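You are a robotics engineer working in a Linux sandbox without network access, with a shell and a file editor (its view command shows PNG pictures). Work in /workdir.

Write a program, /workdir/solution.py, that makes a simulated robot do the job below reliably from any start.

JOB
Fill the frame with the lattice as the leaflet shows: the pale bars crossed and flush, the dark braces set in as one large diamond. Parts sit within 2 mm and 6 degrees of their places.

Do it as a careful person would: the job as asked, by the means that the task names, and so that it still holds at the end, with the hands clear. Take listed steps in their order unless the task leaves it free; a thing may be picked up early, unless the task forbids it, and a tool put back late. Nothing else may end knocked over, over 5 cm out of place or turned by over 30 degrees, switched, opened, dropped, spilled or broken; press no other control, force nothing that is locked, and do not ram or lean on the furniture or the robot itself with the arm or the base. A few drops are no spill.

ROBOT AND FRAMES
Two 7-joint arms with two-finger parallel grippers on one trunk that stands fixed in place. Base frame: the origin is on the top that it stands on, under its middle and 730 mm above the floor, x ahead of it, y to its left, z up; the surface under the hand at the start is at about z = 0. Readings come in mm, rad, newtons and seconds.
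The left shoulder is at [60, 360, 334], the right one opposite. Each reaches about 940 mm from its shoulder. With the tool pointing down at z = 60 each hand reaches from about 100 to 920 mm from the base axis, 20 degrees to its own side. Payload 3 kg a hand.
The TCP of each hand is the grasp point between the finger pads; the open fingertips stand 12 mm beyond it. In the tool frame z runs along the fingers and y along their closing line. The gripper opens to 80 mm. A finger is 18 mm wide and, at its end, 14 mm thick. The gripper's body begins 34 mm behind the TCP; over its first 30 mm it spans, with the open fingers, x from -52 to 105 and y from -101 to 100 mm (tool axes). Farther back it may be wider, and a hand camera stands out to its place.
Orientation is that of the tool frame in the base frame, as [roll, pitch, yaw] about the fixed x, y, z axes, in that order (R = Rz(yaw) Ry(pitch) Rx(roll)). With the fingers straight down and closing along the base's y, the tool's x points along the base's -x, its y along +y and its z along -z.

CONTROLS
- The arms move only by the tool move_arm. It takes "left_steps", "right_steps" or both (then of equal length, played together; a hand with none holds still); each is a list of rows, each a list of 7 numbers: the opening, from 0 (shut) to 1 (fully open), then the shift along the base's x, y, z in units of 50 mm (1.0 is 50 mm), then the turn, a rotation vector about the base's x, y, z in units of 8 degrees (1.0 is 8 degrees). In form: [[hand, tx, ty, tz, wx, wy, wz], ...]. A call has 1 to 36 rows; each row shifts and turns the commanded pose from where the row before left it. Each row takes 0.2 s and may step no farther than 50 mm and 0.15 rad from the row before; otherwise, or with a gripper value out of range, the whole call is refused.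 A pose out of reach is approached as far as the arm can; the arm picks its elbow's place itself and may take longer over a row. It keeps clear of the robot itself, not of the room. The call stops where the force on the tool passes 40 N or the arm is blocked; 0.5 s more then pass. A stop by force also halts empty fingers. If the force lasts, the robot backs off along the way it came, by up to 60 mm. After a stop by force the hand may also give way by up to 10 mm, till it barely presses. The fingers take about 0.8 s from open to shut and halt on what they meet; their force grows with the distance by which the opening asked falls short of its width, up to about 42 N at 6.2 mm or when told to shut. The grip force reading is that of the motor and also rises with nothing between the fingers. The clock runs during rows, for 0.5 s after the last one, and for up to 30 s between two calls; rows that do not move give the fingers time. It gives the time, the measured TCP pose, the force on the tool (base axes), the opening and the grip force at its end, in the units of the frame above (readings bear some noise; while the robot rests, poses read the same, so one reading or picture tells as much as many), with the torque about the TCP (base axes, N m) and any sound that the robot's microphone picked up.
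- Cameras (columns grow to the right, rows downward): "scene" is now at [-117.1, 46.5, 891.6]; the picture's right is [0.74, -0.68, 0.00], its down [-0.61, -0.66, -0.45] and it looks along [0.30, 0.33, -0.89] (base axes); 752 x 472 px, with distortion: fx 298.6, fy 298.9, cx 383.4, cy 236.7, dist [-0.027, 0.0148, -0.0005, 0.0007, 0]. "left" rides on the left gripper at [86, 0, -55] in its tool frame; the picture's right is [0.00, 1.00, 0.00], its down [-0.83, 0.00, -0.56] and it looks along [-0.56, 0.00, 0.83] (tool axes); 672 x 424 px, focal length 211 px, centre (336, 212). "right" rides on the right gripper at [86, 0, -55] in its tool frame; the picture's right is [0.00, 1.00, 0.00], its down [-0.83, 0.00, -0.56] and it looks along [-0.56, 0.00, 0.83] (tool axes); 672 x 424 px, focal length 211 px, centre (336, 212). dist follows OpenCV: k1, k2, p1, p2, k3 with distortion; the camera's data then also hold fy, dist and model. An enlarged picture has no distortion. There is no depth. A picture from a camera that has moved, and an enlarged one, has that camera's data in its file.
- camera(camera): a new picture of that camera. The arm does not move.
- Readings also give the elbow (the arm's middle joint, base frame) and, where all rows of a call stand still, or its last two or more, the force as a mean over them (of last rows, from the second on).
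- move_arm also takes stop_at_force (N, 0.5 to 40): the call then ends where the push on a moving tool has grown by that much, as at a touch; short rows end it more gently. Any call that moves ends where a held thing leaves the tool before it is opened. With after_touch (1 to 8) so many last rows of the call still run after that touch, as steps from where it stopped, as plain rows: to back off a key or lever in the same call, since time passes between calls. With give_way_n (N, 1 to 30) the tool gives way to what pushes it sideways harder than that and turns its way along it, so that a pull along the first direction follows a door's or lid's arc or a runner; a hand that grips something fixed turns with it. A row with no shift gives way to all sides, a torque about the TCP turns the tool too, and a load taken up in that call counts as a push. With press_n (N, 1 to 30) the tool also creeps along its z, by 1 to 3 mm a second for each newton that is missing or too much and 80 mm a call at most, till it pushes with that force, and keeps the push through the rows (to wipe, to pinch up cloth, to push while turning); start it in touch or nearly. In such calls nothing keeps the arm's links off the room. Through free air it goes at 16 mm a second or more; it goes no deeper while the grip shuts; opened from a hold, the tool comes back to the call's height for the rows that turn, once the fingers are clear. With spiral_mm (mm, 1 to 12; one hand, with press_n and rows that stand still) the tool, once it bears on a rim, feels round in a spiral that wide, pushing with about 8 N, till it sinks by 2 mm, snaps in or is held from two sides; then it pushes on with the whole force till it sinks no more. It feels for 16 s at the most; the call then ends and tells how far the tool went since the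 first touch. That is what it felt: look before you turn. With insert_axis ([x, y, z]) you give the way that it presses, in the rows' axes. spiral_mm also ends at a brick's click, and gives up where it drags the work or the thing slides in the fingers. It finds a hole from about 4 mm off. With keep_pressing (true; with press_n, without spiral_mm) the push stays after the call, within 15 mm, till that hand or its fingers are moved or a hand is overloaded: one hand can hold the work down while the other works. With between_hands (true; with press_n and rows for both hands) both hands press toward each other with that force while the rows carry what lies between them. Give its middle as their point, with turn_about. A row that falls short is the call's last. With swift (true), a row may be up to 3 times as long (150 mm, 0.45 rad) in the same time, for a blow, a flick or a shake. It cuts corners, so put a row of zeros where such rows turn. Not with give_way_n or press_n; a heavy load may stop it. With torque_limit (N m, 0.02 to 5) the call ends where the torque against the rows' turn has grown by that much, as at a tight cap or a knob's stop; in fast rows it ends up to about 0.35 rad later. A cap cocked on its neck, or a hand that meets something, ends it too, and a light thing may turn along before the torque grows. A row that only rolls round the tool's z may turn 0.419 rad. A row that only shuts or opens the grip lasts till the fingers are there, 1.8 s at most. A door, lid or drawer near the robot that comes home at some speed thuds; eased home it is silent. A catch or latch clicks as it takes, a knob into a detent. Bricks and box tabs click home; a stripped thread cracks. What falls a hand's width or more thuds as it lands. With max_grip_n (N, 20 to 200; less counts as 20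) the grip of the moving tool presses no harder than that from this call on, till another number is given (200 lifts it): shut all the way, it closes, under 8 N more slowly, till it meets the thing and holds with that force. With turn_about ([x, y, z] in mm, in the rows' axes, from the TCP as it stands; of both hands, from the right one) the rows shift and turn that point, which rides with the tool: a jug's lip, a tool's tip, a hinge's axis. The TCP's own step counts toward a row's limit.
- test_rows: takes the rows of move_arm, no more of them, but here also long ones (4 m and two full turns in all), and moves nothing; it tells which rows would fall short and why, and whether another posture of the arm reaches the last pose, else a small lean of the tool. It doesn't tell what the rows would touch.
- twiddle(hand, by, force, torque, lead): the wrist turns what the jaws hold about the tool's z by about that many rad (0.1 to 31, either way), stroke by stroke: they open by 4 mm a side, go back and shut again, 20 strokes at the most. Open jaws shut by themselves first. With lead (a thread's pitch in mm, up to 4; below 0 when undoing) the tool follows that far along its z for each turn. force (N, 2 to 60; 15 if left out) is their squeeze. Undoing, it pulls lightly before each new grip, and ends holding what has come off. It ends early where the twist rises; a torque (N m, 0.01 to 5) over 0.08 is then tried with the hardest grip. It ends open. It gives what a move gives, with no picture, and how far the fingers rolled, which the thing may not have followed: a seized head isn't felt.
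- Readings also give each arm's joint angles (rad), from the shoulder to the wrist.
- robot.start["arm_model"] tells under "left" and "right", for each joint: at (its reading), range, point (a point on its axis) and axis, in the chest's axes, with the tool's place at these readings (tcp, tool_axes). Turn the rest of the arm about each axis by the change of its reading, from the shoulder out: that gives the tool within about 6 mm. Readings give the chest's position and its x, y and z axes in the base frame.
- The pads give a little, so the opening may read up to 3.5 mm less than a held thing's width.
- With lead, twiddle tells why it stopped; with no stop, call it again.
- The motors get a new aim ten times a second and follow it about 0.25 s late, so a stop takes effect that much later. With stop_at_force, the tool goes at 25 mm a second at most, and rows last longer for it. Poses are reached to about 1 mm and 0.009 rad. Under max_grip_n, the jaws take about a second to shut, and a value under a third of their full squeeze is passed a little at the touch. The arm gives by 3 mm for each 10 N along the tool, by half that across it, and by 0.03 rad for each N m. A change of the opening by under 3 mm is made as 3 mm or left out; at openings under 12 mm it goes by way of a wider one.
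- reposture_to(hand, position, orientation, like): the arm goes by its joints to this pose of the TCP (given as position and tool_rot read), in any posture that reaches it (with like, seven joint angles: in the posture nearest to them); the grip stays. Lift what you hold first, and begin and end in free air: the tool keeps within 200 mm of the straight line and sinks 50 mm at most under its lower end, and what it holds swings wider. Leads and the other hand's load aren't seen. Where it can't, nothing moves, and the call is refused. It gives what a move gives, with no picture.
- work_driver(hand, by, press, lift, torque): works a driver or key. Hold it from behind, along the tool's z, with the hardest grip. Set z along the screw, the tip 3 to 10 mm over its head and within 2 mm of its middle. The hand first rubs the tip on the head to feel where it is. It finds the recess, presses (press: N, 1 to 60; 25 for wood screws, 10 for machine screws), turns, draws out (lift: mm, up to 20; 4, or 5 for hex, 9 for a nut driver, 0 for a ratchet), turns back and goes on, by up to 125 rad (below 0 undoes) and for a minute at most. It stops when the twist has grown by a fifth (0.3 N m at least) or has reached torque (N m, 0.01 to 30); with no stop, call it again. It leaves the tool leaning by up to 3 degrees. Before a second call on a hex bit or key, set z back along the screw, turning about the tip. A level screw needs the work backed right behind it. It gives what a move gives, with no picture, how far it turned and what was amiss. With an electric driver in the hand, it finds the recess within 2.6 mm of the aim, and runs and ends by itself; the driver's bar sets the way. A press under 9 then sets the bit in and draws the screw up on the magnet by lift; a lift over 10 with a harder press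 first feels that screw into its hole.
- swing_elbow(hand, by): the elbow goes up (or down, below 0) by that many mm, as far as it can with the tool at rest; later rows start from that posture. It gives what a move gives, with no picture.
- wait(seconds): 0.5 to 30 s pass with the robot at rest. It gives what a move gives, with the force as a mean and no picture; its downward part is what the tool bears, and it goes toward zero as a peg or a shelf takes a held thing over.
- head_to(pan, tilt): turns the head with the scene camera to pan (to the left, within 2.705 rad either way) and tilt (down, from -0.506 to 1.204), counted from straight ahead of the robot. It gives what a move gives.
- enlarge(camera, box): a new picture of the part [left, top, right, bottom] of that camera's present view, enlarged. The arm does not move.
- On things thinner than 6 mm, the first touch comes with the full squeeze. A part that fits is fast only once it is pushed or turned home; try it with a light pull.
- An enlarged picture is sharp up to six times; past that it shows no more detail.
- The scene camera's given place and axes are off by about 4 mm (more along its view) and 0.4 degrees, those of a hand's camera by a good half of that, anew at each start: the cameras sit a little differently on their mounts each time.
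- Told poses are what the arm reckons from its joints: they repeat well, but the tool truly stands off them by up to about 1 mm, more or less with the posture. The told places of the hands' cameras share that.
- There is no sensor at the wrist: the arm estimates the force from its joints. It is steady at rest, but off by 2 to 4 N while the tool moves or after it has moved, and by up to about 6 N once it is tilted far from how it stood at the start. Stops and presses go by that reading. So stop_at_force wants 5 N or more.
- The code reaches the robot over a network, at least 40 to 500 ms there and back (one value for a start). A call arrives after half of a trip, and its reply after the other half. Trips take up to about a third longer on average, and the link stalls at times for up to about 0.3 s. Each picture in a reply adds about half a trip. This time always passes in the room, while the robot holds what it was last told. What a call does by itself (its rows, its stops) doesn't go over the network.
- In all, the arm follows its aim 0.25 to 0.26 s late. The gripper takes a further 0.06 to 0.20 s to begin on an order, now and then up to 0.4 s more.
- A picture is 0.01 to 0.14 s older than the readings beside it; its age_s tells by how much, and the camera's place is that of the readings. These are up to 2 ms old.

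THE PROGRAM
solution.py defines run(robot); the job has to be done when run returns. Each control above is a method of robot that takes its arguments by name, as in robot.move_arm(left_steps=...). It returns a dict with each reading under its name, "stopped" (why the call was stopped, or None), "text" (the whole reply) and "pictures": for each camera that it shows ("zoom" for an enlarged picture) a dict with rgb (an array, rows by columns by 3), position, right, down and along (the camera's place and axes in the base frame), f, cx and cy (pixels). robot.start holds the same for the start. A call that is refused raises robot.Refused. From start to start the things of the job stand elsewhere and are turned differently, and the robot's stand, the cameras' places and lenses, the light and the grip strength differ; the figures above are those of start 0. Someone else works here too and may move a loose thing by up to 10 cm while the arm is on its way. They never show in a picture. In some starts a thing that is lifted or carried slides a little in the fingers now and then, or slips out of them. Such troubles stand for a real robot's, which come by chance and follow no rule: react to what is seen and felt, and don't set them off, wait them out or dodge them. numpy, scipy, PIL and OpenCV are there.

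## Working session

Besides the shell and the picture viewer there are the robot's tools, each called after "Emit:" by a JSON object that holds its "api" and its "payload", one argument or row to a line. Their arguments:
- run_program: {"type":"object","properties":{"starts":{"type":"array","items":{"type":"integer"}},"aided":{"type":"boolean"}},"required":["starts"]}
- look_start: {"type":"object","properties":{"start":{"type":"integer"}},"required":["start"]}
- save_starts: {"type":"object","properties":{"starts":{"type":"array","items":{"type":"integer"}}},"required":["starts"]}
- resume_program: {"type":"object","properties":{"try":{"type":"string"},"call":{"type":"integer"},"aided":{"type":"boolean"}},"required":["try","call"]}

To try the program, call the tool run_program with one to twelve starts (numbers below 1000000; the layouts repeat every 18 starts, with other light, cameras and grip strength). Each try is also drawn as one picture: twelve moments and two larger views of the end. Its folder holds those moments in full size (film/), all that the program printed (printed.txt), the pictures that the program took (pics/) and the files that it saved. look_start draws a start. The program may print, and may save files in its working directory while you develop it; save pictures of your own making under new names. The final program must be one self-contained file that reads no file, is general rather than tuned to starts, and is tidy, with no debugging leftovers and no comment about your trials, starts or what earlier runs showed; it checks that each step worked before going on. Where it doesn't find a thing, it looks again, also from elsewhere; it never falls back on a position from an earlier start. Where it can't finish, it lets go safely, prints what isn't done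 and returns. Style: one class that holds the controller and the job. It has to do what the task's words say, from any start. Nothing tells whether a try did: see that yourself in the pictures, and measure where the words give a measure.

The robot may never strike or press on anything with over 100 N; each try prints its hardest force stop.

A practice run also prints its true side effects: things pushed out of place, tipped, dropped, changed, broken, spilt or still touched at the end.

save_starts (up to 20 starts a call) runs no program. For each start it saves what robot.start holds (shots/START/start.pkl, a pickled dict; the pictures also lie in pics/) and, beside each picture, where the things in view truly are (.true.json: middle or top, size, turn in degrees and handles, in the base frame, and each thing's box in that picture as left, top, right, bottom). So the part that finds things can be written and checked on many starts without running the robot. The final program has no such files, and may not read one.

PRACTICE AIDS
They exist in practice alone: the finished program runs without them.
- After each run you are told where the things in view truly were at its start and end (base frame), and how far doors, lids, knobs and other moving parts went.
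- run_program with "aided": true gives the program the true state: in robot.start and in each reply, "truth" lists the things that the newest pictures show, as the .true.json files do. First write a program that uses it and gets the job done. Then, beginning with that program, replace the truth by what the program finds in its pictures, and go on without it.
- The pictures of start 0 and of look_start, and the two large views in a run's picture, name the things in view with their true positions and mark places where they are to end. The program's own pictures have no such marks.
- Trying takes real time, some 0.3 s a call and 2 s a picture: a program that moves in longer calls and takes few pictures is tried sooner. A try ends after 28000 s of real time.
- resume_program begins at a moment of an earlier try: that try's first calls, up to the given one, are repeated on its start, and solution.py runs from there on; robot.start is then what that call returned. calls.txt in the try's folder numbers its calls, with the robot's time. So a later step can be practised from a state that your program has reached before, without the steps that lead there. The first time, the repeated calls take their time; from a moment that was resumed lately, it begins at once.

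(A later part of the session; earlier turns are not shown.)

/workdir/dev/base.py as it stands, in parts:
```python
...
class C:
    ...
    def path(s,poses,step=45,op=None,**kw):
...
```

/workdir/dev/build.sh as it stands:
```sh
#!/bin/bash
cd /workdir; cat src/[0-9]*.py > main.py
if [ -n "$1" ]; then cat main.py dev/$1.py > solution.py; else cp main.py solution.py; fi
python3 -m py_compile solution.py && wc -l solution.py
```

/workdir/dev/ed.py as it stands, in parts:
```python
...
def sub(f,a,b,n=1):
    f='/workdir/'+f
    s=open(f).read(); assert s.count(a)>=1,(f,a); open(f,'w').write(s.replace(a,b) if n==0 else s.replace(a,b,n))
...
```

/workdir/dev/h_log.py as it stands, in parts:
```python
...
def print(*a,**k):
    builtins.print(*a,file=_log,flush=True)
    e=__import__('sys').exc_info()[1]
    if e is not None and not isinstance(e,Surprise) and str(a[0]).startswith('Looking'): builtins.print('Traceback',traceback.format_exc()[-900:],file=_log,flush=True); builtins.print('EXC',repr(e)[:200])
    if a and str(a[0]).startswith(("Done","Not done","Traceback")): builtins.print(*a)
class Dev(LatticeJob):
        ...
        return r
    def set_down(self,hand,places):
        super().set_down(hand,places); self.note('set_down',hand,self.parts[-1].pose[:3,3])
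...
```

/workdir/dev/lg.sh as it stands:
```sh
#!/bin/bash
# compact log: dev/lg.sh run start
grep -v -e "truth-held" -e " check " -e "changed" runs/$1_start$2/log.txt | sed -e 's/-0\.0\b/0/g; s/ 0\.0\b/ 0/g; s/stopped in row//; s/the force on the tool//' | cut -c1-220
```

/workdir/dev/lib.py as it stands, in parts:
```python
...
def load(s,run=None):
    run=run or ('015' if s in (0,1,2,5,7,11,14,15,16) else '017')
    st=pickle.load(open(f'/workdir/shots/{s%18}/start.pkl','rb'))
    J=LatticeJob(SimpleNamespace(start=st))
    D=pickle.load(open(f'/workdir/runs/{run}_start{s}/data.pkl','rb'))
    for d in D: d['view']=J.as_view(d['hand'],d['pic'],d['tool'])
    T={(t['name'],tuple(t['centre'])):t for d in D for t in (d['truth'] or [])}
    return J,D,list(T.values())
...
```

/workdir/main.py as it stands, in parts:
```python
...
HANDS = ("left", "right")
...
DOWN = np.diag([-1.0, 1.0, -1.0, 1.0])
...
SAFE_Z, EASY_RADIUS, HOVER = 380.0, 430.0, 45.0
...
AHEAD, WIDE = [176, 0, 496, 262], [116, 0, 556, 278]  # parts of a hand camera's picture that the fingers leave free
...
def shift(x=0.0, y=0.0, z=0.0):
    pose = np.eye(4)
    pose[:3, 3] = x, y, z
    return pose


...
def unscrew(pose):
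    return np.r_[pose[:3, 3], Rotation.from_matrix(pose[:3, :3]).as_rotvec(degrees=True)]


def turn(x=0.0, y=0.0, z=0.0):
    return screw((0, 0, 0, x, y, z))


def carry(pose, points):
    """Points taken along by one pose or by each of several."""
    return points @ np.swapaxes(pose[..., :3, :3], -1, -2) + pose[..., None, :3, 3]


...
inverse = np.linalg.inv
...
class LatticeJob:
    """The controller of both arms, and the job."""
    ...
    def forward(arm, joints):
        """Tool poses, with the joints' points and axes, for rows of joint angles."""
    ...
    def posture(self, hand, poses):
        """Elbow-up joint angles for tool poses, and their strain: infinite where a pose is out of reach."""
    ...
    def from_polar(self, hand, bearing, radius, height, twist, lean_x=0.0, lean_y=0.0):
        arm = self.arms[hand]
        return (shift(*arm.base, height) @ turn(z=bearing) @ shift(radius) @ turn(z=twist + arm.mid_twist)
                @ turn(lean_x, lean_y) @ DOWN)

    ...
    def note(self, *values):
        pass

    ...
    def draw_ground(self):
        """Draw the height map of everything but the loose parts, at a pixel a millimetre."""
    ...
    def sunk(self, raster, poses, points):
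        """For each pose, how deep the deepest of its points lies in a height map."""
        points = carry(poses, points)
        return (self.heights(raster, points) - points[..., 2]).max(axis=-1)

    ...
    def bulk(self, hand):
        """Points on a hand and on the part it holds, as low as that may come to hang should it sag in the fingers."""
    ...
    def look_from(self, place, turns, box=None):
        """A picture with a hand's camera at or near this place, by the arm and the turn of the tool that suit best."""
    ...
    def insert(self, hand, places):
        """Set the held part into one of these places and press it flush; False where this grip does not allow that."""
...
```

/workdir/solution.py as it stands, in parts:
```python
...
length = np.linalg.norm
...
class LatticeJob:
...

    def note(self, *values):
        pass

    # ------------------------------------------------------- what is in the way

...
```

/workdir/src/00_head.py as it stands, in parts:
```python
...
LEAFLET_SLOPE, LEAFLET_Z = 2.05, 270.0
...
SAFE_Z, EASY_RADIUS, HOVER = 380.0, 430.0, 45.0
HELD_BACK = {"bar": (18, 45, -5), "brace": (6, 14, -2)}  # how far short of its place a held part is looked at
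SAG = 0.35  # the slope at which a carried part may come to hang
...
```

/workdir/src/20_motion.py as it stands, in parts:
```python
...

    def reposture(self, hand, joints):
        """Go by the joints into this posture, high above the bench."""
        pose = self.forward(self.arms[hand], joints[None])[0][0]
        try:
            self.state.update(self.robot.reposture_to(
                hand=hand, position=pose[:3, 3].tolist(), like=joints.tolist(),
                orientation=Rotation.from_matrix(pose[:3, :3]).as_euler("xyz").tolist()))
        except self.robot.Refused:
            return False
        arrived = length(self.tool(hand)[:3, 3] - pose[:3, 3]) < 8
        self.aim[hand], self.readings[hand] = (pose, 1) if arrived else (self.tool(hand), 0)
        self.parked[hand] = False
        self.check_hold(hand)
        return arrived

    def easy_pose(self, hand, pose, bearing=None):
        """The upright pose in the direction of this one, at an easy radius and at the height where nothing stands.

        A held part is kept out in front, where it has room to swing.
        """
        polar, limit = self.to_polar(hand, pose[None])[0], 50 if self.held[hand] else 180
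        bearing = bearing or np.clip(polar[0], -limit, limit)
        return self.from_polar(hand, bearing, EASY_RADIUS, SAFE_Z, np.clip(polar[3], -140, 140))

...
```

```bash
cd /workdir; grep -H -E "stop (left|right) None" runs/04[4-9]_*/log.txt runs/05[0-4]_*/log.txt | cut -c1-150; dev/lg.sh 054 218 | awk '$1>470 && $1<560'; cat dev/lib.py | head -40
```

```text
runs/044_start121/log.txt: 824 #39    stop right None [99.1 396.4 -238.3] (0.00 -0.30 -0.20)
runs/044_start121/log.txt:1012 #45    stop left None [13.7 -5.8 -209.5] (1.50 0.70 0.30)
runs/044_start153/log.txt: 367 #30    stop left None [0.6 -0.4 -32.4] (-1.20 1.30 -3.00)
runs/044_start153/log.txt: 368 #30    stop left None [0.7 -0.3 -32.5] (-1.00 1.20 -3.00)
runs/044_start153/log.txt: 515 #46    stop left None [-42.5 -90.8 -200.7] (-1.10 -0.30 -2.20)
runs/044_start171/log.txt: 256 #21    stop left None [0.3 -0.4 -34.1] (-1.80 1.40 0.00)
runs/044_start171/log.txt: 257 #21    stop left None [0.2 -0.5 -33.3] (-1.60 1.80 0.10)
runs/044_start171/log.txt: 339 #29    stop left None [-0.2 -0.1 -19.9] (-2.00 2.00 -0.80)
runs/044_start171/log.txt: 339 #29    stop left None [-0.1 0.1 -19.8] (-1.90 2.30 -0.50)
runs/044_start175/log.txt:1163 #46    stop left None [17.1 -6.4 -210.5] (0.60 0.30 0.70)
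runs/044_start175/log.txt:1171 #46    stop left None [116.0 -20.6 470.2] (0.60 1.10 -0.90)
runs/044_start189/log.txt: 246 #21    stop left None [0.2 0.0 -32.5] (-1.20 0.30 -1.50)
runs/044_start189/log.txt: 247 #21    stop left None [0.5 0.1 -32.4] (-0.70 1.00 -1.50)
runs/044_start193/log.txt:1138 #45    stop left None [13.4 -5.8 -209.9] (-0.60 -2.90 0.40)
runs/046_start198/log.txt: 856 #49    stop right None [88.1 371.7 -287.0] (-0.40 -0.70 1.20)
runs/046_start199/log.txt: 598 #47    stop right None [4.2 -7.3 0.9] (-0.40 0.40 -1.70)
runs/046_start199/log.txt: 835 #54    stop left None [0.0 -0.1 -42.7] (0.90 -0.40 0.20)
runs/046_start199/log.txt: 836 #54    stop left None [0.2 0.1 -40.9] (0.80 1.30 -0.30)
runs/046_start199/log.txt:1137 #70    stop right None [98.2 395.6 -251.8] (-0.70 -0.70 -1.00)
runs/046_start199/log.txt:1139 #70    stop right None [98.2 395.5 -250.9] (-0.10 0.20 -1.70)
runs/046_start200/log.txt: 379 #33    stop right None [30.2 184.9 -147.2] (-1.20 -0.40 -0.10)
runs/047_start153/log.txt: 876 #55    stop right None [2.1 -0.3 10.2] (1.20 -0.90 -1.40)
runs/047_start199/log.txt: 352 #24    stop right None [5.6 -10.9 0.3] (0.60 -10.00 -0.90)
runs/047_start199/log.txt: 353 #25    stop right None [4.0 -7.5 1.1] (0.00 0.10 -1.40)
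runs/047_start199/log.txt: 362 #25    stop right None [7.4 -11.3 -1.5] (0.90 0.20 -1.40)
runs/047_start199/log.txt: 363 #26    stop right None [8.1 11.9 -2.5] (1.10 0.20 -1.30)
runs/047_start199/log.txt: 377 #26    stop right None [7.1 -12.7 -2.3] (0.50 -8.60 -1.10)
runs/047_start199/log.txt: 378 #27    stop right None [7.1 -39.6 -2.2] (-0.20 -14.00 -0.20)
runs/047_start199/log.txt: 380 #28    stop right None [6.1 -36.2 -0.3] (-0.10 1.20 -0.60)
runs/047_start208/log.txt: 253 #22    stop right None [46.6 209.0 -109.4] (-1.60 0.70 -2.50)
runs/047_start209/log.txt: 345 #32    stop right None [-4.0 -2.9 -6.9] (0.40 0.30 -1.90)
runs/047_start211/log.txt: 454 #25    stop right None [4.9 -7.2 0.6] (-0.60 -1.40 0.30)
runs/047_start211/log.txt: 467 #26    stop right None [4.5 -7.3 -0.0] (-0.70 -1.50 1.60)
runs/047_start211/log.txt:1036 #41    stop right None [48.8 184.4 -68.7] (-0.30 0.40 0.60)
runs/047_start211/log.txt:1037 #41    stop right None [48.2 183.2 -69.2] (0.00 -0.10 0.50)
runs/047_start211/log.txt:1268 #47    stop left None [15.4 -6.1 -210.8] (0.60 0.40 -0.60)
runs/047_start211/log.txt:1269 #47    stop left None [14.2 -5.7 -208.6] (0.60 -0.50 -0.60)
runs/047_start213/log.txt: 344 #24    stop right None [-0.3 -0.0 -15.0] (-0.10 0.20 4.40)
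runs/048_start199/log.txt: 343 #24    stop right None [6.0 -11.0 -0.5] (1.00 -11.40 -2.40)
runs/048_start199/log.txt: 353 #25    stop right None [6.9 -11.6 -1.3] (-0.40 -0.50 -1.90)
runs/048_start199/log.txt: 354 #26    stop right None [6.5 8.1 -0.9] (0.40 0.90 -1.10)
runs/048_start199/log.txt: 364 #26    stop right None [7.2 -11.0 -1.6] (-0.90 0.10 -0.80)
runs/048_start199/log.txt: 489 #36    stop right None [5.4 -11.2 -0.3] (0.50 -13.50 -0.50)
runs/048_start199/log.txt: 490 #37    stop right None [5.5 -38.1 0.1] (-0.40 -12.30 -0.30)
runs/048_start199/log.txt: 492 #38    stop right None [2.9 -33.8 1.3] (1.00 0.10 -0.30)
runs/048_start211/log.txt:1015 #39    stop right None [46.7 181.5 -70.0] (-0.50 -1.10 1.20)
runs/048_start211/log.txt:1250 #45    stop left None [15.5 -6.8 -210.2] (-0.40 1.00 -1.10)
runs/048_start211/log.txt:1251 #45    stop left None [14.6 -5.9 -208.0] (0.50 1.40 -0.50)
runs/053_start199/log.txt: 414 #32    stop right None [4.2 -7.4 0.3] (0.00 0.00 -0.10)
runs/053_start211/log.txt: 442 #24    stop right None [4.0 -6.6 0.8] (-1.00 -0.80 1.20)
runs/053_start211/log.txt:1244 #45    stop left None [15.1 -6.8 -210.8] (-0.90 1.80 -1.00)
runs/053_start211/log.txt:1245 #45    stop left None [14.5 -6.0 -208.7] (-0.40 2.00 -1.10)
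runs/053_start217/log.txt: 336 #24    stop right None [4.2 -6.8 0.4] (1.00 -1.50 1.60)
runs/053_start229/log.txt: 403 #25    stop right None [4.4 -7.1 0.7] (1.10 -0.30 0.70)
runs/053_start229/log.txt: 414 #26    stop right None [5.5 -8.5 -0.2] (1.20 -0.50 0.00)
runs/053_start229/log.txt: 416 #27    stop right None [1.5 4.0 2.2] (2.00 0.40 0.90)
runs/053_start229/log.txt: 526 #36    stop right None [2.3 -4.1 2.5] (2.80 -1.10 0.20)
runs/053_start229/log.txt: 538 #37    stop right None [2.9 -3.8 2.4] (1.50 -1.00 0.70)
runs/053_start229/log.txt:1218 #58    stop left None [16.1 -6.5 -210.2] (-0.80 1.00 -1.10)
runs/053_start229/log.txt:1219 #58    stop left None [15.6 -5.6 -208.2] (-0.30 1.10 -0.90)
runs/054_start218/log.txt: 509 #44    stop right None [-172.6 271.6 -150.9] (0.30 -0.80 0.50)
runs/054_start247/log.txt:1005 #45    stop left None [16.6 -6.0 -210.3] (-0.40 -0.10 0.20)
runs/054_start247/log.txt:1006 #45    stop left None [15.2 -5.8 -208.8] (-0.20 -0.90 0.30)
runs/054_start247/log.txt:1012 #45    stop left None [133.9 -18.5 472.6] (1.60 -0.50 0.20)
 474 #43 frame [0.7 -0.2 0.2 -0.3 -0.3 0.1]
 474 #43 survey (4 8) [342.8 0.1 0 0 0 -0.1]
 474 #43 plan (right bar [164.8 290.6 2.7 69.3 69.3 69.3] 925 48.13)
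 500 #44 look bar [1.6 0 -0.5 0 -0.2 0] 0.81
 509 #44    stop right None [-172.6 271.6 -150.9] (0.30 -0.80 0.50)
 535 #44 hand_over right left
 552 #44 set_down left [342.9 150.1 19.0]
 552 #44 plan (left bar [342.9 150.1 19.0 0 0 0] 370 1.49)
 554 #45 look bar [-1.3 -0.3 0 0 0 0] 0.89
import sys,pickle,time,numpy as np,json,glob,re,importlib
sys.path.insert(0,'/workdir')
np.set_printoptions(suppress=True,precision=2,linewidth=170)
from main import *
from PIL import Image, ImageDraw
def sheet(ims,cols,w=None,name='/tmp/a.png'):
    ims=[Image.fromarray(np.uint8(np.clip(i,0,255))).convert('RGB') for i in ims]
    if w: ims=[i.resize((w,int(i.height*w/i.width)),Image.LANCZOS) for i in ims]
    W=max(i.width for i in ims); H=max(i.height for i in ims)
    im=Image.new('RGB',(cols*W,-(-len(ims)//cols)*H))
    for k,i in enumerate(ims): im.paste(i,((k%cols)*W,(k//cols)*H))
    im.save(name)
def load(s,run=None):
    run=run or ('015' if s in (0,1,2,5,7,11,14,15,16) else '017')
    st=pickle.load(open(f'/workdir/shots/{s%18}/start.pkl','rb'))
    J=LatticeJob(SimpleNamespace(start=st))
    D=pickle.load(open(f'/workdir/runs/{run}_start{s}/data.pkl','rb'))
    for d in D: d['view']=J.as_view(d['hand'],d['pic'],d['tool'])
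    T={(t['name'],tuple(t['centre'])):t for d in D for t in (d['truth'] or [])}
    return J,D,list(T.values())
def calibrated(s,run=None):
    J,D,T=load(s,run)
    J.frame=J.spot_frame(D[0]['view'])
    for h in HANDS: J.fit_mount([d['view'] for d in D if d['tag']=='cal' and d['hand']==h])
    return J,D,T
def hullmask(J,v,pose,half,shrink=0):
    P=J.project(v,carry(pose,grid(*[(-a,a) for a in half])))
    m=np.zeros(v.rgb.shape[:2],np.uint8)
    cv2.fillConvexPoly(m,np.int32(cv2.convexHull(np.float32(P))*16),1,shift=4)
    if shrink>0: m=cv2.erode(m,np.ones((2*shrink+1,)*2,np.uint8))
    if shrink<0: m=cv2.dilate(m,np.ones((-2*shrink+1,)*2,np.uint8))
    return m>0
def draw(J,v,parts,rgb=None):
    im=np.uint8((v.rgb if rgb is None else rgb).clip(0,255)).copy()
    for kind,pose in parts:
        try: P=J.project(v,carry(pose,J.outline(v,kind,pose,kind=='brace')[0]))
        except Exception: continue
        for u,w in P.round().astype(int):
            if 0<=u<im.shape[1] and 0<=w<im.shape[0]: im[w,u]=(255,0,0) if kind=='bar' else (0,255,0)
    return im
```

```bash
cd /workdir; cp -r src dev/src_054; cat > dev/t_swing.py <<'E'
from lib import *
st=pickle.load(open('/workdir/shots/13/start.pkl','rb'))
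J=LatticeJob(SimpleNamespace(start=st))
d=pickle.load(open('/workdir/runs/054_start247/v045.pkl','rb'))['job']
for k,v in d.items(): setattr(J,k,v)
J.held={h:None for h in HANDS}; J.parts=[]; J.draw_ground()
print(unscrew(J.frame))
def deep(h,*js):
    w=np.concatenate([np.linspace(a,b,20) for a,b in zip(js,js[1:])])
    P=J.forward(J.arms[h],w)[0]
    return J.sunk(J.wide,P,J.bulk(h)),P
bar=SimpleNamespace(kind='bar',flat=False,seat=inverse(shift(46,0,8)@DOWN))
for held in (None,bar):
  for h in HANDS:
    J.held[h]=held; J.gap[h]=0 if held else 80
    for b in ((-50,-25,0,25,50) if held else (-130,-90,-50,0,50,90,130)):
        r=[];q=[]
        for t in (-140,-70,0,70,140):
            j=J.posture(h,J.from_polar(h,b,EASY_RADIUS,SAFE_Z,t))[0][0]
            r.append(deep(h,j,J.arms[h].rest)[0].max())
            q.append(max(deep(h,j,J.posture(h,J.from_polar(h,b2,EASY_RADIUS,SAFE_Z,t2))[0][0])[0].max() for b2 in (-50,0,50) for t2 in (-140,0,140)))
        print(bool(held),h,b,np.round(r),np.round(q))
    J.held[h]=None
h='left'; J.gap[h]=0
now=np.array([0.311, 0.298, 0.187, 2.105, 2.85, -0.571, -2.424])
goal=J.posture(h,J.from_polar(h,57,EASY_RADIUS,SAFE_Z,0))[0][0]
s,P=deep(h,now,goal); print(s.round(),P[:,:3,3].round())
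for T in ((-0.9,2.4),(-0.8,2.1),(-0.8,1.6),(-1.0,2.6)):
    a,b=now.copy(),goal.copy(); a[[1,3]]=b[[1,3]]=T
    s,P=deep(h,now,a,b,goal); print(T,s.round()); print(P[::3,:3,3].round().T)
E
cd dev; python3 t_swing.py
```

```text
[292.8  349.56   0.     0.     0.     0.1 ]
False left -130 [-166. -144. -176. -165. -144.] [-68. -68. -68. -68. -68.]
False left -90 [ -68. -125.  -68. -129.  -68.] [ -68. -114.  -68. -114.  -68.]
False left -50 [-352. -357. -352. -357. -352.] [-208. -208. -208. -208. -208.]
False left 0 [-227. -218. -246. -301. -208.] [-208. -208. -208. -208. -208.]
False left 50 [-357. -352. -357. -352. -357.] [-208. -208. -208. -208. -208.]
False left 90 [-180. -170. -368. -368. -144.] [-180. -144. -170. -208. -144.]
False left 130 [-368. -308. -368. -368. -307.] [-144. -144. -144. -144. -144.]
False right -130 [-98. -98. -98. -98. -98.] [-98. -98. -98. -98. -98.]
False right -90 [-98. -98. -98. -98. -98.] [-98. -98. -98. -98. -98.]
False right -50 [-98. -98. -98. -98. -98.] [-98. -98. -98. -98. -98.]
False right 0 [-98. -98. -98. -98. -98.] [-98. -98. -98. -98. -98.]
False right 50 [-264. -277. -276. -306. -268.] [-98. -98. -98. -98. -98.]
False right 90 [ -68. -129.  -68. -125.  -68.] [-68. -98. -68. -98. -68.]
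False right 130 [-144. -165. -176. -144. -166.] [-68. -68. -68. -68. -68.]
True left -50 [-314. -308. -301. -303. -314.] [-44. -44. -44. -44. -44.]
True left -25 [-143. -178. -284. -303. -298.] [-44. -44. -44. -44. -44.]
True left 0 [ 551. -186. -246. -255. -208.] [-44. -44. -44. -44. -44.]
True left 25 [-118. -285. -303. -284. -247.] [-44. -44. -44. -44. -44.]
True left 50 [-314. -314. -298. -298. -303.] [-44. -44. -44. -44. -44.]
True right -50 [-44. -44. -44. -44. -44.] [-44. -44. -44. -44. -44.]
True right -25 [-44. -44. -44. -44. -44.] [-44. -44. -44. -44. -44.]
True right 0 [-44. -44. -44. -44. 551.] [-44. -44. -44. -44. -44.]
True right 25 [-77. -65. -44. -44. -77.] [-44. -44. -44. -44. -44.]
True right 50 [-264. -223. -114. -219. -268.] [-44. -44. -44. -44. -44.]
[-156.  -97.  -33.   16.   32.  639.  613.  588.  566.  548.  534.  514. -124. -190. -352. -367. -361. -353. -351. -357.] [[474. 189. 170.]
 [519. 232. 184.]
 [559. 274. 203.]
 [593. 316. 225.]
 [620. 356. 251.]
 [640. 394. 277.]
 [654. 429. 303.]
 [661. 462. 327.]
 [661. 492. 349.]
 [655. 519. 367.]
 [644. 544. 381.]
 [626. 568. 390.]
 [604. 590. 396.]
 [576. 612. 398.]
 [542. 633. 396.]
 [503. 654. 393.]
 [459. 673. 388.]
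 [409. 692. 383.]
 [354. 708. 380.]
 [294. 720. 380.]]
(-0.9, 2.4) [-156. -179. -202. -226. -248. -271. -293. -310. -326. -342. -357. -371. -380. -393. -405. -406. -414. -424. -304. -304. -304. -298. -296. -301. -508. -529. -547. -562.
 -574. -601. -605. -605. -603. -593. -587. -582. -573. -565. -547. -530. -530. -522. -514. -505. -497. -487. -477. -467. -457. -448. -439. -429. -420. -411. -401. -391.
 -382. -372. -367. -357.]
[[474. 480. 475. 461. 439. 409. 375. 391. 438. 450. 450. 433. 373. 252. 258. 267. 275. 282. 287. 292.]
 [189. 191. 196. 204. 214. 228. 243. 284. 376. 434. 473. 521. 589. 655. 665. 679. 691. 701. 710. 717.]
 [170. 240. 309. 372. 431. 482. 526. 564. 645. 707. 722. 686. 620. 559. 542. 516. 489. 460. 431. 401.]]
(-0.8, 2.1) [-156. -181. -198. -213. -233. -255. -281. -309. -339. -374. -396. -416. -437. -457. -477. -496. -513. -530. -546. -375. -375. -372. -579. -601. -624. -648. -672. -686.
 -702. -718. -729. -729. -726. -714. -711. -702. -692. -681. -663. -652. -652. -638. -620. -605. -589. -573. -557. -541. -530. -514. -498. -482. -466. -450. -434. -419.
 -403. -387. -372. -357.]
[[474. 495. 502. 496. 476. 444. 399. 408. 445. 446. 443. 433. 383. 264. 273. 284. 291. 296. 298. 297.]
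 [189. 183. 180. 182. 188. 199. 213. 258. 360. 422. 461. 514. 594. 675. 688. 704. 716. 723. 726. 724.]
 [170. 249. 332. 414. 494. 570. 638. 686. 774. 839. 857. 822. 754. 687. 655. 607. 558. 509. 460. 412.]]
(-0.8, 1.6) [-156. -175. -177. -189. -209. -234. -268. -309. -357. -413. -475. -534. -567. -600. -632. -662. -691. -472. -481. -489. -489. -492. -498. -507. -517. -530. -544. -559.
 -574. -588. -602. -616. -630. -643. -654. -665. -667. -663. -673. -673. -673. -662. -675. -664. -780. -756. -732. -707. -681. -656. -625. -594. -563. -532. -502. -472.
 -442. -413. -385. -357.]
[[ 474.  521.  542.  534.  495.  427.  331.  307.  303.  274.  271.  292.  288.  209.  235.  268.  291.  305.  309.  303.]
 [ 189.  169.  158.  156.  165.  185.  213.  264.  354.  386.  389.  417.  495.  589.  630.  680.  716.  737.  743.  734.]
 [ 170.  278.  400.  528.  655.  772.  872.  930. 1017. 1079. 1097. 1068. 1007.  939.  889.  807.  717.  623.  529.  438.]]
(-1.0, 2.6) [-156. -179. -201. -219. -232. -252. -272. -290. -308. -321. -333. -329. -339. -347. -355. -362. -265. -262. -234. -231. -231. -229. -246. -247. -250. -264. -475. -489.
 -500. -527. -531. -531. -529. -524. -513. -505. -502. -490. -471. -455. -455. -452. -449. -445. -441. -437. -433. -428. -422. -416. -410. -404. -398. -392. -386. -380.
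 -373. -366. -359. -357.]
[[474. 470. 457. 436. 409. 379. 347. 364. 414. 432. 433. 414. 354. 235. 241. 251. 261. 270. 280. 289.]
 [189. 196. 206. 219. 235. 251. 269. 307. 390. 441. 475. 515. 573. 629. 639. 654. 669. 684. 698. 712.]
 [170. 237. 298. 352. 397. 434. 461. 492. 568. 627. 641. 605. 541. 483. 476. 464. 450. 434. 415. 395.]]
```

```bash
cd /workdir; cat > /tmp/e.py <<'E'
import sys; sys.path.insert(0,'dev')
from ed import *
sub('20_motion.py','''    def reposture(self, hand, joints):
        """Go by the joints into this posture, high above the bench."""
''','''    def swing(self, hand, joints):
        """Go by the joints into this posture."""
''')
sub('20_motion.py','''    def easy_pose(self, hand, pose, bearing=None):''','''    def reposture(self, hand, joints):
        """Swing into a posture high above the bench: directly where that is clear of all things, else drawn back."""
        way = np.linspace(self.state[hand + "_joint angles"], joints, 20)
        poses, drawn_back = self.forward(self.arms[hand], way)[0], way[[0, -1]]
        drawn_back[:, [1, 3]] = DRAWN_BACK
        clear = poses[0, 2, 3] > LEAFLET_Z and self.sunk(self.wide, poses, self.bulk(hand)).max() < -20
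        for posture in () if clear else drawn_back:
            self.swing(hand, posture)
        return self.swing(hand, joints)

    def easy_pose(self, hand, pose, bearing=None):''')
sub('00_head.py','''HELD_BACK = {''','''DRAWN_BACK = (-0.9, 2.4)  # shoulder and elbow, in rad, that keep the hand high and near however the wrist is turned
HELD_BACK = {''')
E
cat dev/ed.py; python3 /tmp/e.py; grep -n "swing" src/*
```

```text
import re
def sub(f,a,b,n=1):
    f='/workdir/'+f
    s=open(f).read(); assert s.count(a)>=1,(f,a); open(f,'w').write(s.replace(a,b) if n==0 else s.replace(a,b,n))
def fn(f,name,text):
    """replace method name (with decorator) in file f by text"""
    f='/workdir/'+f; s=open(f).read()
    m=re.search(r'(    @staticmethod\n)?    def %s\(.*?(?=^    (?:def |@|# ---)|\Z)'%name,s,re.S|re.M); assert m,name
    open(f,'w').write(s[:m.start()]+(text.strip('\n')+'\n\n' if text.strip() else '')+s[m.end():])
src/20_motion.py:8:    def rows(self, hand, poses, step=math.inf, swing=math.inf):
src/20_motion.py:9:        """Rows that lead from the commanded pose through these poses, none longer than step and swing."""
src/20_motion.py:13:            count = max(1, math.ceil(max(length(way) / step, length(spin) / swing)))
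src/20_motion.py:82:        A held part is kept out in front, where it has room to swing.Traceback (most recent call last):
  File "/tmp/e.py", line 3, in <module>
    sub('20_motion.py','''    def reposture(self, hand, joints):
    ~~~^^^^^^^^^^^^^^^^^^^^^^^^^^^^^^^^^^^^^^^^^^^^^^^^^^^^^^^^^
            """Go by the joints into this posture, high above the bench."""
            ^^^^^^^^^^^^^^^^^^^^^^^^^^^^^^^^^^^^^^^^^^^^^^^^^^^^^^^^^^^^^^^
    ''','''    def swing(self, hand, joints):
    ^^^^^^^^^^^^^^^^^^^^^^^^^^^^^^^^^^^^^^^^^
            """Go by the joints into this posture."""
            ^^^^^^^^^^^^^^^^^^^^^^^^^^^^^^^^^^^^^^^^^
    ''')
    ^^^^
  File "/workdir/dev/ed.py", line 4, in sub
    s=open(f).read(); assert s.count(a)>=1,(f,a); open(f,'w').write(s.replace(a,b) if n==0 else s.replace(a,b,n))
      ~~~~^^^
FileNotFoundError: [Errno 2] No such file or directory: '/workdir/20_motion.py'
```

```bash
cd /workdir; sed -i "s/sub('\([0-9]\)/sub('src\/\1/" /tmp/e.py; python3 /tmp/e.py; grep -n "swing" src/*; cat >> dev/h_log.py <<'E'
E
python3 - <<'E'
s=open('/workdir/dev/h_log.py').read()
s=s.replace('''    def set_down(self,hand,places):''','''    def swing(self,hand,joints):
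        r=super().swing(hand,joints)
        if not r or abs(joints[1]-DRAWN_BACK[0])<1e-6: self.note('   SWING',hand,r,joints,str(self.state.get('stopped'))[:70])
        return r
    def set_down(self,hand,places):''',1)
open('/workdir/dev/h_log.py','w').write(s)
E
dev/build.sh h_log; cat main.py > solution.py; cat >> solution.py <<'E'

import pickle
np.set_printoptions(suppress=True,precision=2,linewidth=200)
class Rob:
    def __init__(s,r): s.r=r; s.start=r.start; s.Refused=r.Refused
    def __getattr__(s,n):
        def f(**k):
            try: r=getattr(s.r,n)(**k)
            except s.Refused as e: print('REFUSED',n,e); raise
            t=r['text']
            print('>>',n,len(k.get('left_steps',[])), r.get('left_position'), r.get('left_joint angles'), '|', t[t.find('head pan')+30:][:300] if n!='test_rows' else t[:200])
            return r
        return f
def run(robot):
    j=LatticeJob(Rob(robot))
    d=pickle.load(open('/workdir/runs/054_start247/v045.pkl','rb'))['job']
    for k,v in d.items(): setattr(j,k,v)
    j.held={h:None for h in HANDS}; j.parts=[]; j.draw_ground(); j.gap['left']=0.0; j.parked['right']=True
    turns = [turn(z=yaw) @ turn(y=19) for yaw in (-90, 90)]
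    print(j.look_from(carry(j.frame,np.array([[0,420,285.]]))[0],turns,WIDE) is not None)
E
```

```text
src/20_motion.py:8:    def rows(self, hand, poses, step=math.inf, swing=math.inf):
src/20_motion.py:9:        """Rows that lead from the commanded pose through these poses, none longer than step and swing."""
src/20_motion.py:13:            count = max(1, math.ceil(max(length(way) / step, length(spin) / swing)))
src/20_motion.py:64:    def swing(self, hand, joints):
src/20_motion.py:86:            self.swing(hand, posture)
src/20_motion.py:87:        return self.swing(hand, joints)
src/20_motion.py:92:        A held part is kept out in front, where it has room to swing.
1742 solution.py
```

Emit:
{"api": "resume_program", "payload": {
  "try": "054_start247",
  "call": 542
}}

```text
start 247: the program ran to its end; ended at 1022 s after 9 calls; force stops 0; side effects: none; picture: runs/057_start247/film.png
truly, at the start (base frame, mm): notched bar middle [284.0, 620.0, 19.0], turned -90.0 degrees; notched bar middle [326.0, 620.0, 19.0], turned -90.0 degrees; notched bar middle [368.0, 620.0, 19.0], turned -90.0 degrees; notched bar middle [410.0, 620.0, 19.0], turned -90.0 degrees; pointed brace middle [429.0, 67.0, 19.0], turned -45.0 degrees; pointed brace middle [482.0, 367.0, 3.0], turned -107.0 degrees; pointed brace middle [445.0, 176.0, 19.0], turned 23.0 degrees; pointed brace middle [308.0, 212.0, 19.0], turned 164.0 degrees; pointed brace middle [151.0, 12.0, 19.0], turned -146.0 degrees; pointed brace middle [185.0, 116.0, 19.0], turned 176.0 degrees; pointed brace middle [166.0, 79.0, 19.0], turned 148.0 degrees; pointed brace middle [288.0, 80.0, 19.0], turned 143.0 degrees; lattice panel leaflet middle [593.0, 377.0, 133.0], turned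 -89.0 degrees; lattice frame middle [293.0, 350.0, 20.0], turned -90.0 degrees; lattice panel parts board middle [305.0, 350.0, 8.0], turned -90.0 degrees; split spindle middle [266.0, -235.0, 82.0], turned 10.0 degrees
truly, at the end (base frame, mm): notched bar middle [247.0, 350.0, 22.0], turned -90.0 degrees; notched bar middle [293.0, 350.0, 22.0], turned 90.0 degrees; notched bar middle [340.0, 350.0, 22.0], turned -90.0 degrees; notched bar middle [293.0, 304.0, 22.0], turned 180.0 degrees; notched bar middle [293.0, 350.0, 22.0], turned 180.0 degrees; notched bar middle [293.0, 396.0, 22.0], turned 180.0 degrees; pointed brace middle [317.0, 281.0, 22.0], turned -135.0 degrees; pointed brace middle [483.0, 144.0, 3.0], turned -104.0 degrees; pointed brace middle [363.0, 327.0, 22.0], turned 45.0 degrees; pointed brace middle [317.0, 419.0, 22.0], turned 135.0 degrees; pointed brace middle [224.0, 373.0, 22.0], turned -134.0 degrees; pointed brace middle [270.0, 281.0, 22.0], turned 135.0 degrees; pointed brace middle [363.0, 373.0, 22.0], turned 135.0 degrees; lattice frame middle [293.0, 350.0, 20.0], turned -90.0 degrees; lattice panel parts board middle [305.0, 350.0, 8.0], turned -90.0 degrees
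>> test_rows 17 None None | left hand would fall short: row 7, 8, 9, 10, 11, 12, 13, 14, 15 (row 7: joint 5, 6 at its end (1 is at the shoulder); short by 26.0 mm and 0.07 rad; another posture of the arm reaches the last pose)
>> move_arm 10 [474.2, 190.0, 169.8] [0.309, 0.298, 0.187, 2.105, 2.855, -0.572, -2.429] | 
>> move_arm 11 [473.7, 190.8, 171.6] [0.304, 0.293, 0.19, 2.107, 2.859, -0.576, -2.435] | 
>> reposture_to 0 [362.1, 248.9, 537.5] [0.304, -0.901, 0.194, 2.402, 2.852, -0.572, -2.426] | 
>> reposture_to 0 [256.0, 652.3, 558.8] [-0.988, -0.901, 0.005, 2.4, 0.003, 1.18, -2.557] | 
>> reposture_to 0 [299.8, 716.6, 379.6] [-0.929, -0.393, -0.044, 2.356, -0.021, 1.178, -2.531] | 
>> test_rows 6 None None | every row is in reach
>> move_arm 6 [292.5, 706.3, 205.4] [-1.079, -0.25, 0.096, 2.805, -0.478, 0.346, -2.122] | 
>> enlarge 0 None None | nd cy of its own
True
```

```bash
cd /workdir; python3 - <<'E'
import sys; sys.path.insert(0,'dev')
from ed import *
sub('src/20_motion.py','step=math.inf, swing=math.inf','step=math.inf, angle=math.inf')
sub('src/20_motion.py','longer than step and swing','longer than step and angle')
sub('src/20_motion.py','length(spin) / swing','length(spin) / angle')
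E
cat > dev/final.py <<'E'
"""Build the final solution.py: the sources without the notes."""
import glob,re
s=''.join(open(f).read() for f in sorted(glob.glob('/workdir/src/[0-9]*.py')))
s=s.replace('    def note(self, *values):\n        pass\n\n','')
s=re.sub(r'^ *self\.note\(.*\n','',s,flags=re.M)
assert 'note' not in s
s=s.rstrip('\n')+'\n'
compile(s,'solution.py','exec')
open('/workdir/solution.py','w').write(s)
print(len(s.splitlines()),'lines')
E
python3 dev/final.py; awk 'length>120 {print FILENAME":"FNR": "length": "$0}' solution.py; python3 -m pyflakes solution.py 2>&1 | head; python3 -m pycodestyle --max-line-length=130 solution.py 2>&1 | head
```

```text
1671 lines
solution.py:181: 125:             chain[:, :3, :3] = chain[:, :3, :3] @ (np.eye(3) + np.sin(angle) * cross + (1 - np.cos(angle)) * (cross @ cross))
solution.py:200: 123:             step = (eased @ np.linalg.solve(slope.transpose(0, 2, 1) @ eased + 2e-3 * np.eye(6), error[..., None]))[..., 0]
solution.py:284: 121:         self.state.update(self.robot.move_arm(**{hand + "_steps": [[gap / FULL_GAP] + [0.0] * 6] * 2}, max_grip_n=force))
solution.py:333: 123:         """Poses from start to goal round the arm's base: within reach, off the wall and the posts, and over all things."""
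solution.py:401: 123:         """The mapping into the view from a plan on the plane of the pose corner: columns along its x, rows along its y."""
solution.py:475: 123:             thrown = [eye[:2] + (corner - eye[:2]) * (eye[2] - FLOOR_Z) / (eye[2] - TOP_Z + 0.4) for corner in (low, high)]
solution.py:515: 122:             state, miss = self.settle(state, spread, [found], lambda s, v: inverse(self.eye(v)) @ frame @ screw(s), reach)
solution.py:554: 123:         """How much each pixel looks like a brace, like the lit face of a bar, or like a held part over the green floor."""
solution.py:562: 121:                 shade = np.minimum(cv2.resize(ndimage.median_filter(bright[::8, ::8], 17), bright.shape[::-1]) + 0.25, 0)
solution.py:627: 130:             clear, scale, weight = (np.concatenate([vars(seen)[name] for seen in found]) for name in ("clear", "scale", "weight"))
solution.py:630: 125:             share = np.average(clear * np.exp(-(miss / (0.8 + 0.8 * scale)) ** 2), weights=weight if kind == "bar" else None)
solution.py:746: 121:                 pose, share = self.fit_lengthwise(kind, pose, np.arange(-27, 28, 9), views, (6, 0.3, 0.3, 0.1, 0.1, 0.1))
solution.py:856: 124:         return grid(*(np.linspace(-size, size, int(size / 2) + 2) for size in (half + margin / 2, side + margin)), [-below])
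solution.py:903: 128:             poses = [self.from_polar(hand, bearing, np.clip(radius, 350, 720), height, twist) for twist in (-120, -40, 40, 120)]
solution.py:913: 121:         Each survey looks from other places than the last. The plainest parts are found first, as others may lie on them.
solution.py:920: 129:         shots += [((min(x, 450) - 25, y + aside, 200), turns + [turn(y=19)]) for x, y in self.doubts[-2:] for aside in (-50, 50)]
solution.py:935: 122:         floor, opening = (self.region(view, frame, grid((-INNER, INNER), (-INNER, INNER), [z])) for z in (FLOOR_Z, TOP_Z))
solution.py:992: 124:         for pitch, flip, play in itertools.product((0, -10, 10, -18, 18, -25, 25, -35, 35, -45, 45), (0, 180), (13.0, 7.0)):
solution.py:1046: 130:                 backs = np.array([seat @ shift(-np.sign(grip[0, 0]) * HELD_BACK[kind][0], 0, TALL) @ grip for grip in grips[fit]])
solution.py:1125: 129:         level = (self.heights(self.wide, under) < under[..., 2] + 0.1) & (self.heights(self.ground, under) > under[..., 2] - 0.1)
solution.py:1135: 123:                 best = np.minimum(best, self.reach(hand, seats @ table.approach[row], table.gap[row], 1.2)[1] + ahead[row])
solution.py:1151: 123:         """Tool poses that pass on the flat part in hand at this spot along it, so that it ends standing as place needs."""
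solution.py:1155: 128:         rolls = [roll for roll in (90, -90) if held.kind == "brace" or (turn(x=-roll) @ held.pose)[2, 2] * place.pose[2, 2] > 0]
solution.py:1157: 137:         for roll, yaw, tilt, x, y in itertools.product(rolls, range(0, 360, 20), (35, 45, 55), (300, 360, 420), (-150, -75, 0, 75, 150)):
solution.py:1164: 124:         cost = self.reach(giver, gives, 30.0, 0.0)[1] + self.reach(taker, takes, 24.0, 0.0)[1] - 2 * facing + 3 * over_frame
solution.py:1170: 125:         """Tool poses that set the shut fingertips on these spots of a pose, turned and leaning in all ways, and their costs.
solution.py:1203: 121:         ends = paths[free][:, [7, 9]] @ np.array([shift(y=off) @ turn(z=off * 90 / LENGTH[kind]) for off in (-2.5, 2.5)])
solution.py:1216: 123:                 cost = cost + np.array([self.reach(hand, shift(*way * share) @ starts, 0.0, 0.7)[1] for hand in HANDS]) / 4
solution.py:1276: 129:         self.held[hand] = SimpleNamespace(kind=part.kind, flat=flat, width=table.width[plan.row], pose=inverse(seat) @ part.pose,
solution.py:1277: 124:                                           seat=screw(slid * [1, 0, 1, 0, 1, 0]) @ nominal, square=table.skew[plan.row] == 0)
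solution.py:1301: 124:             self.move(hand, [shift(z=12) @ pose @ held.seat @ turn(x=22) @ inverse(held.seat)], step=12.0, stop_at_force=10)
solution.py:1400: 123:         """Draw the frame, which has ridden up on its cleats, back by its high side, and on downhill against the others."""
solution.py:1422: 126:             pose, share = self.fit_lengthwise(held.kind, view.tool @ held.seat, (0, -5, 5, -10, 10, -16, 16, -22, 22), [view],
solution.py:1667: 127:         print(f"Not done: {missing.count('bar')} bars and {missing.count('brace')} braces are not in." if missing else "Done.")
python3.13: No module named pyflakes
python3.13: No module named pycodestyle
```

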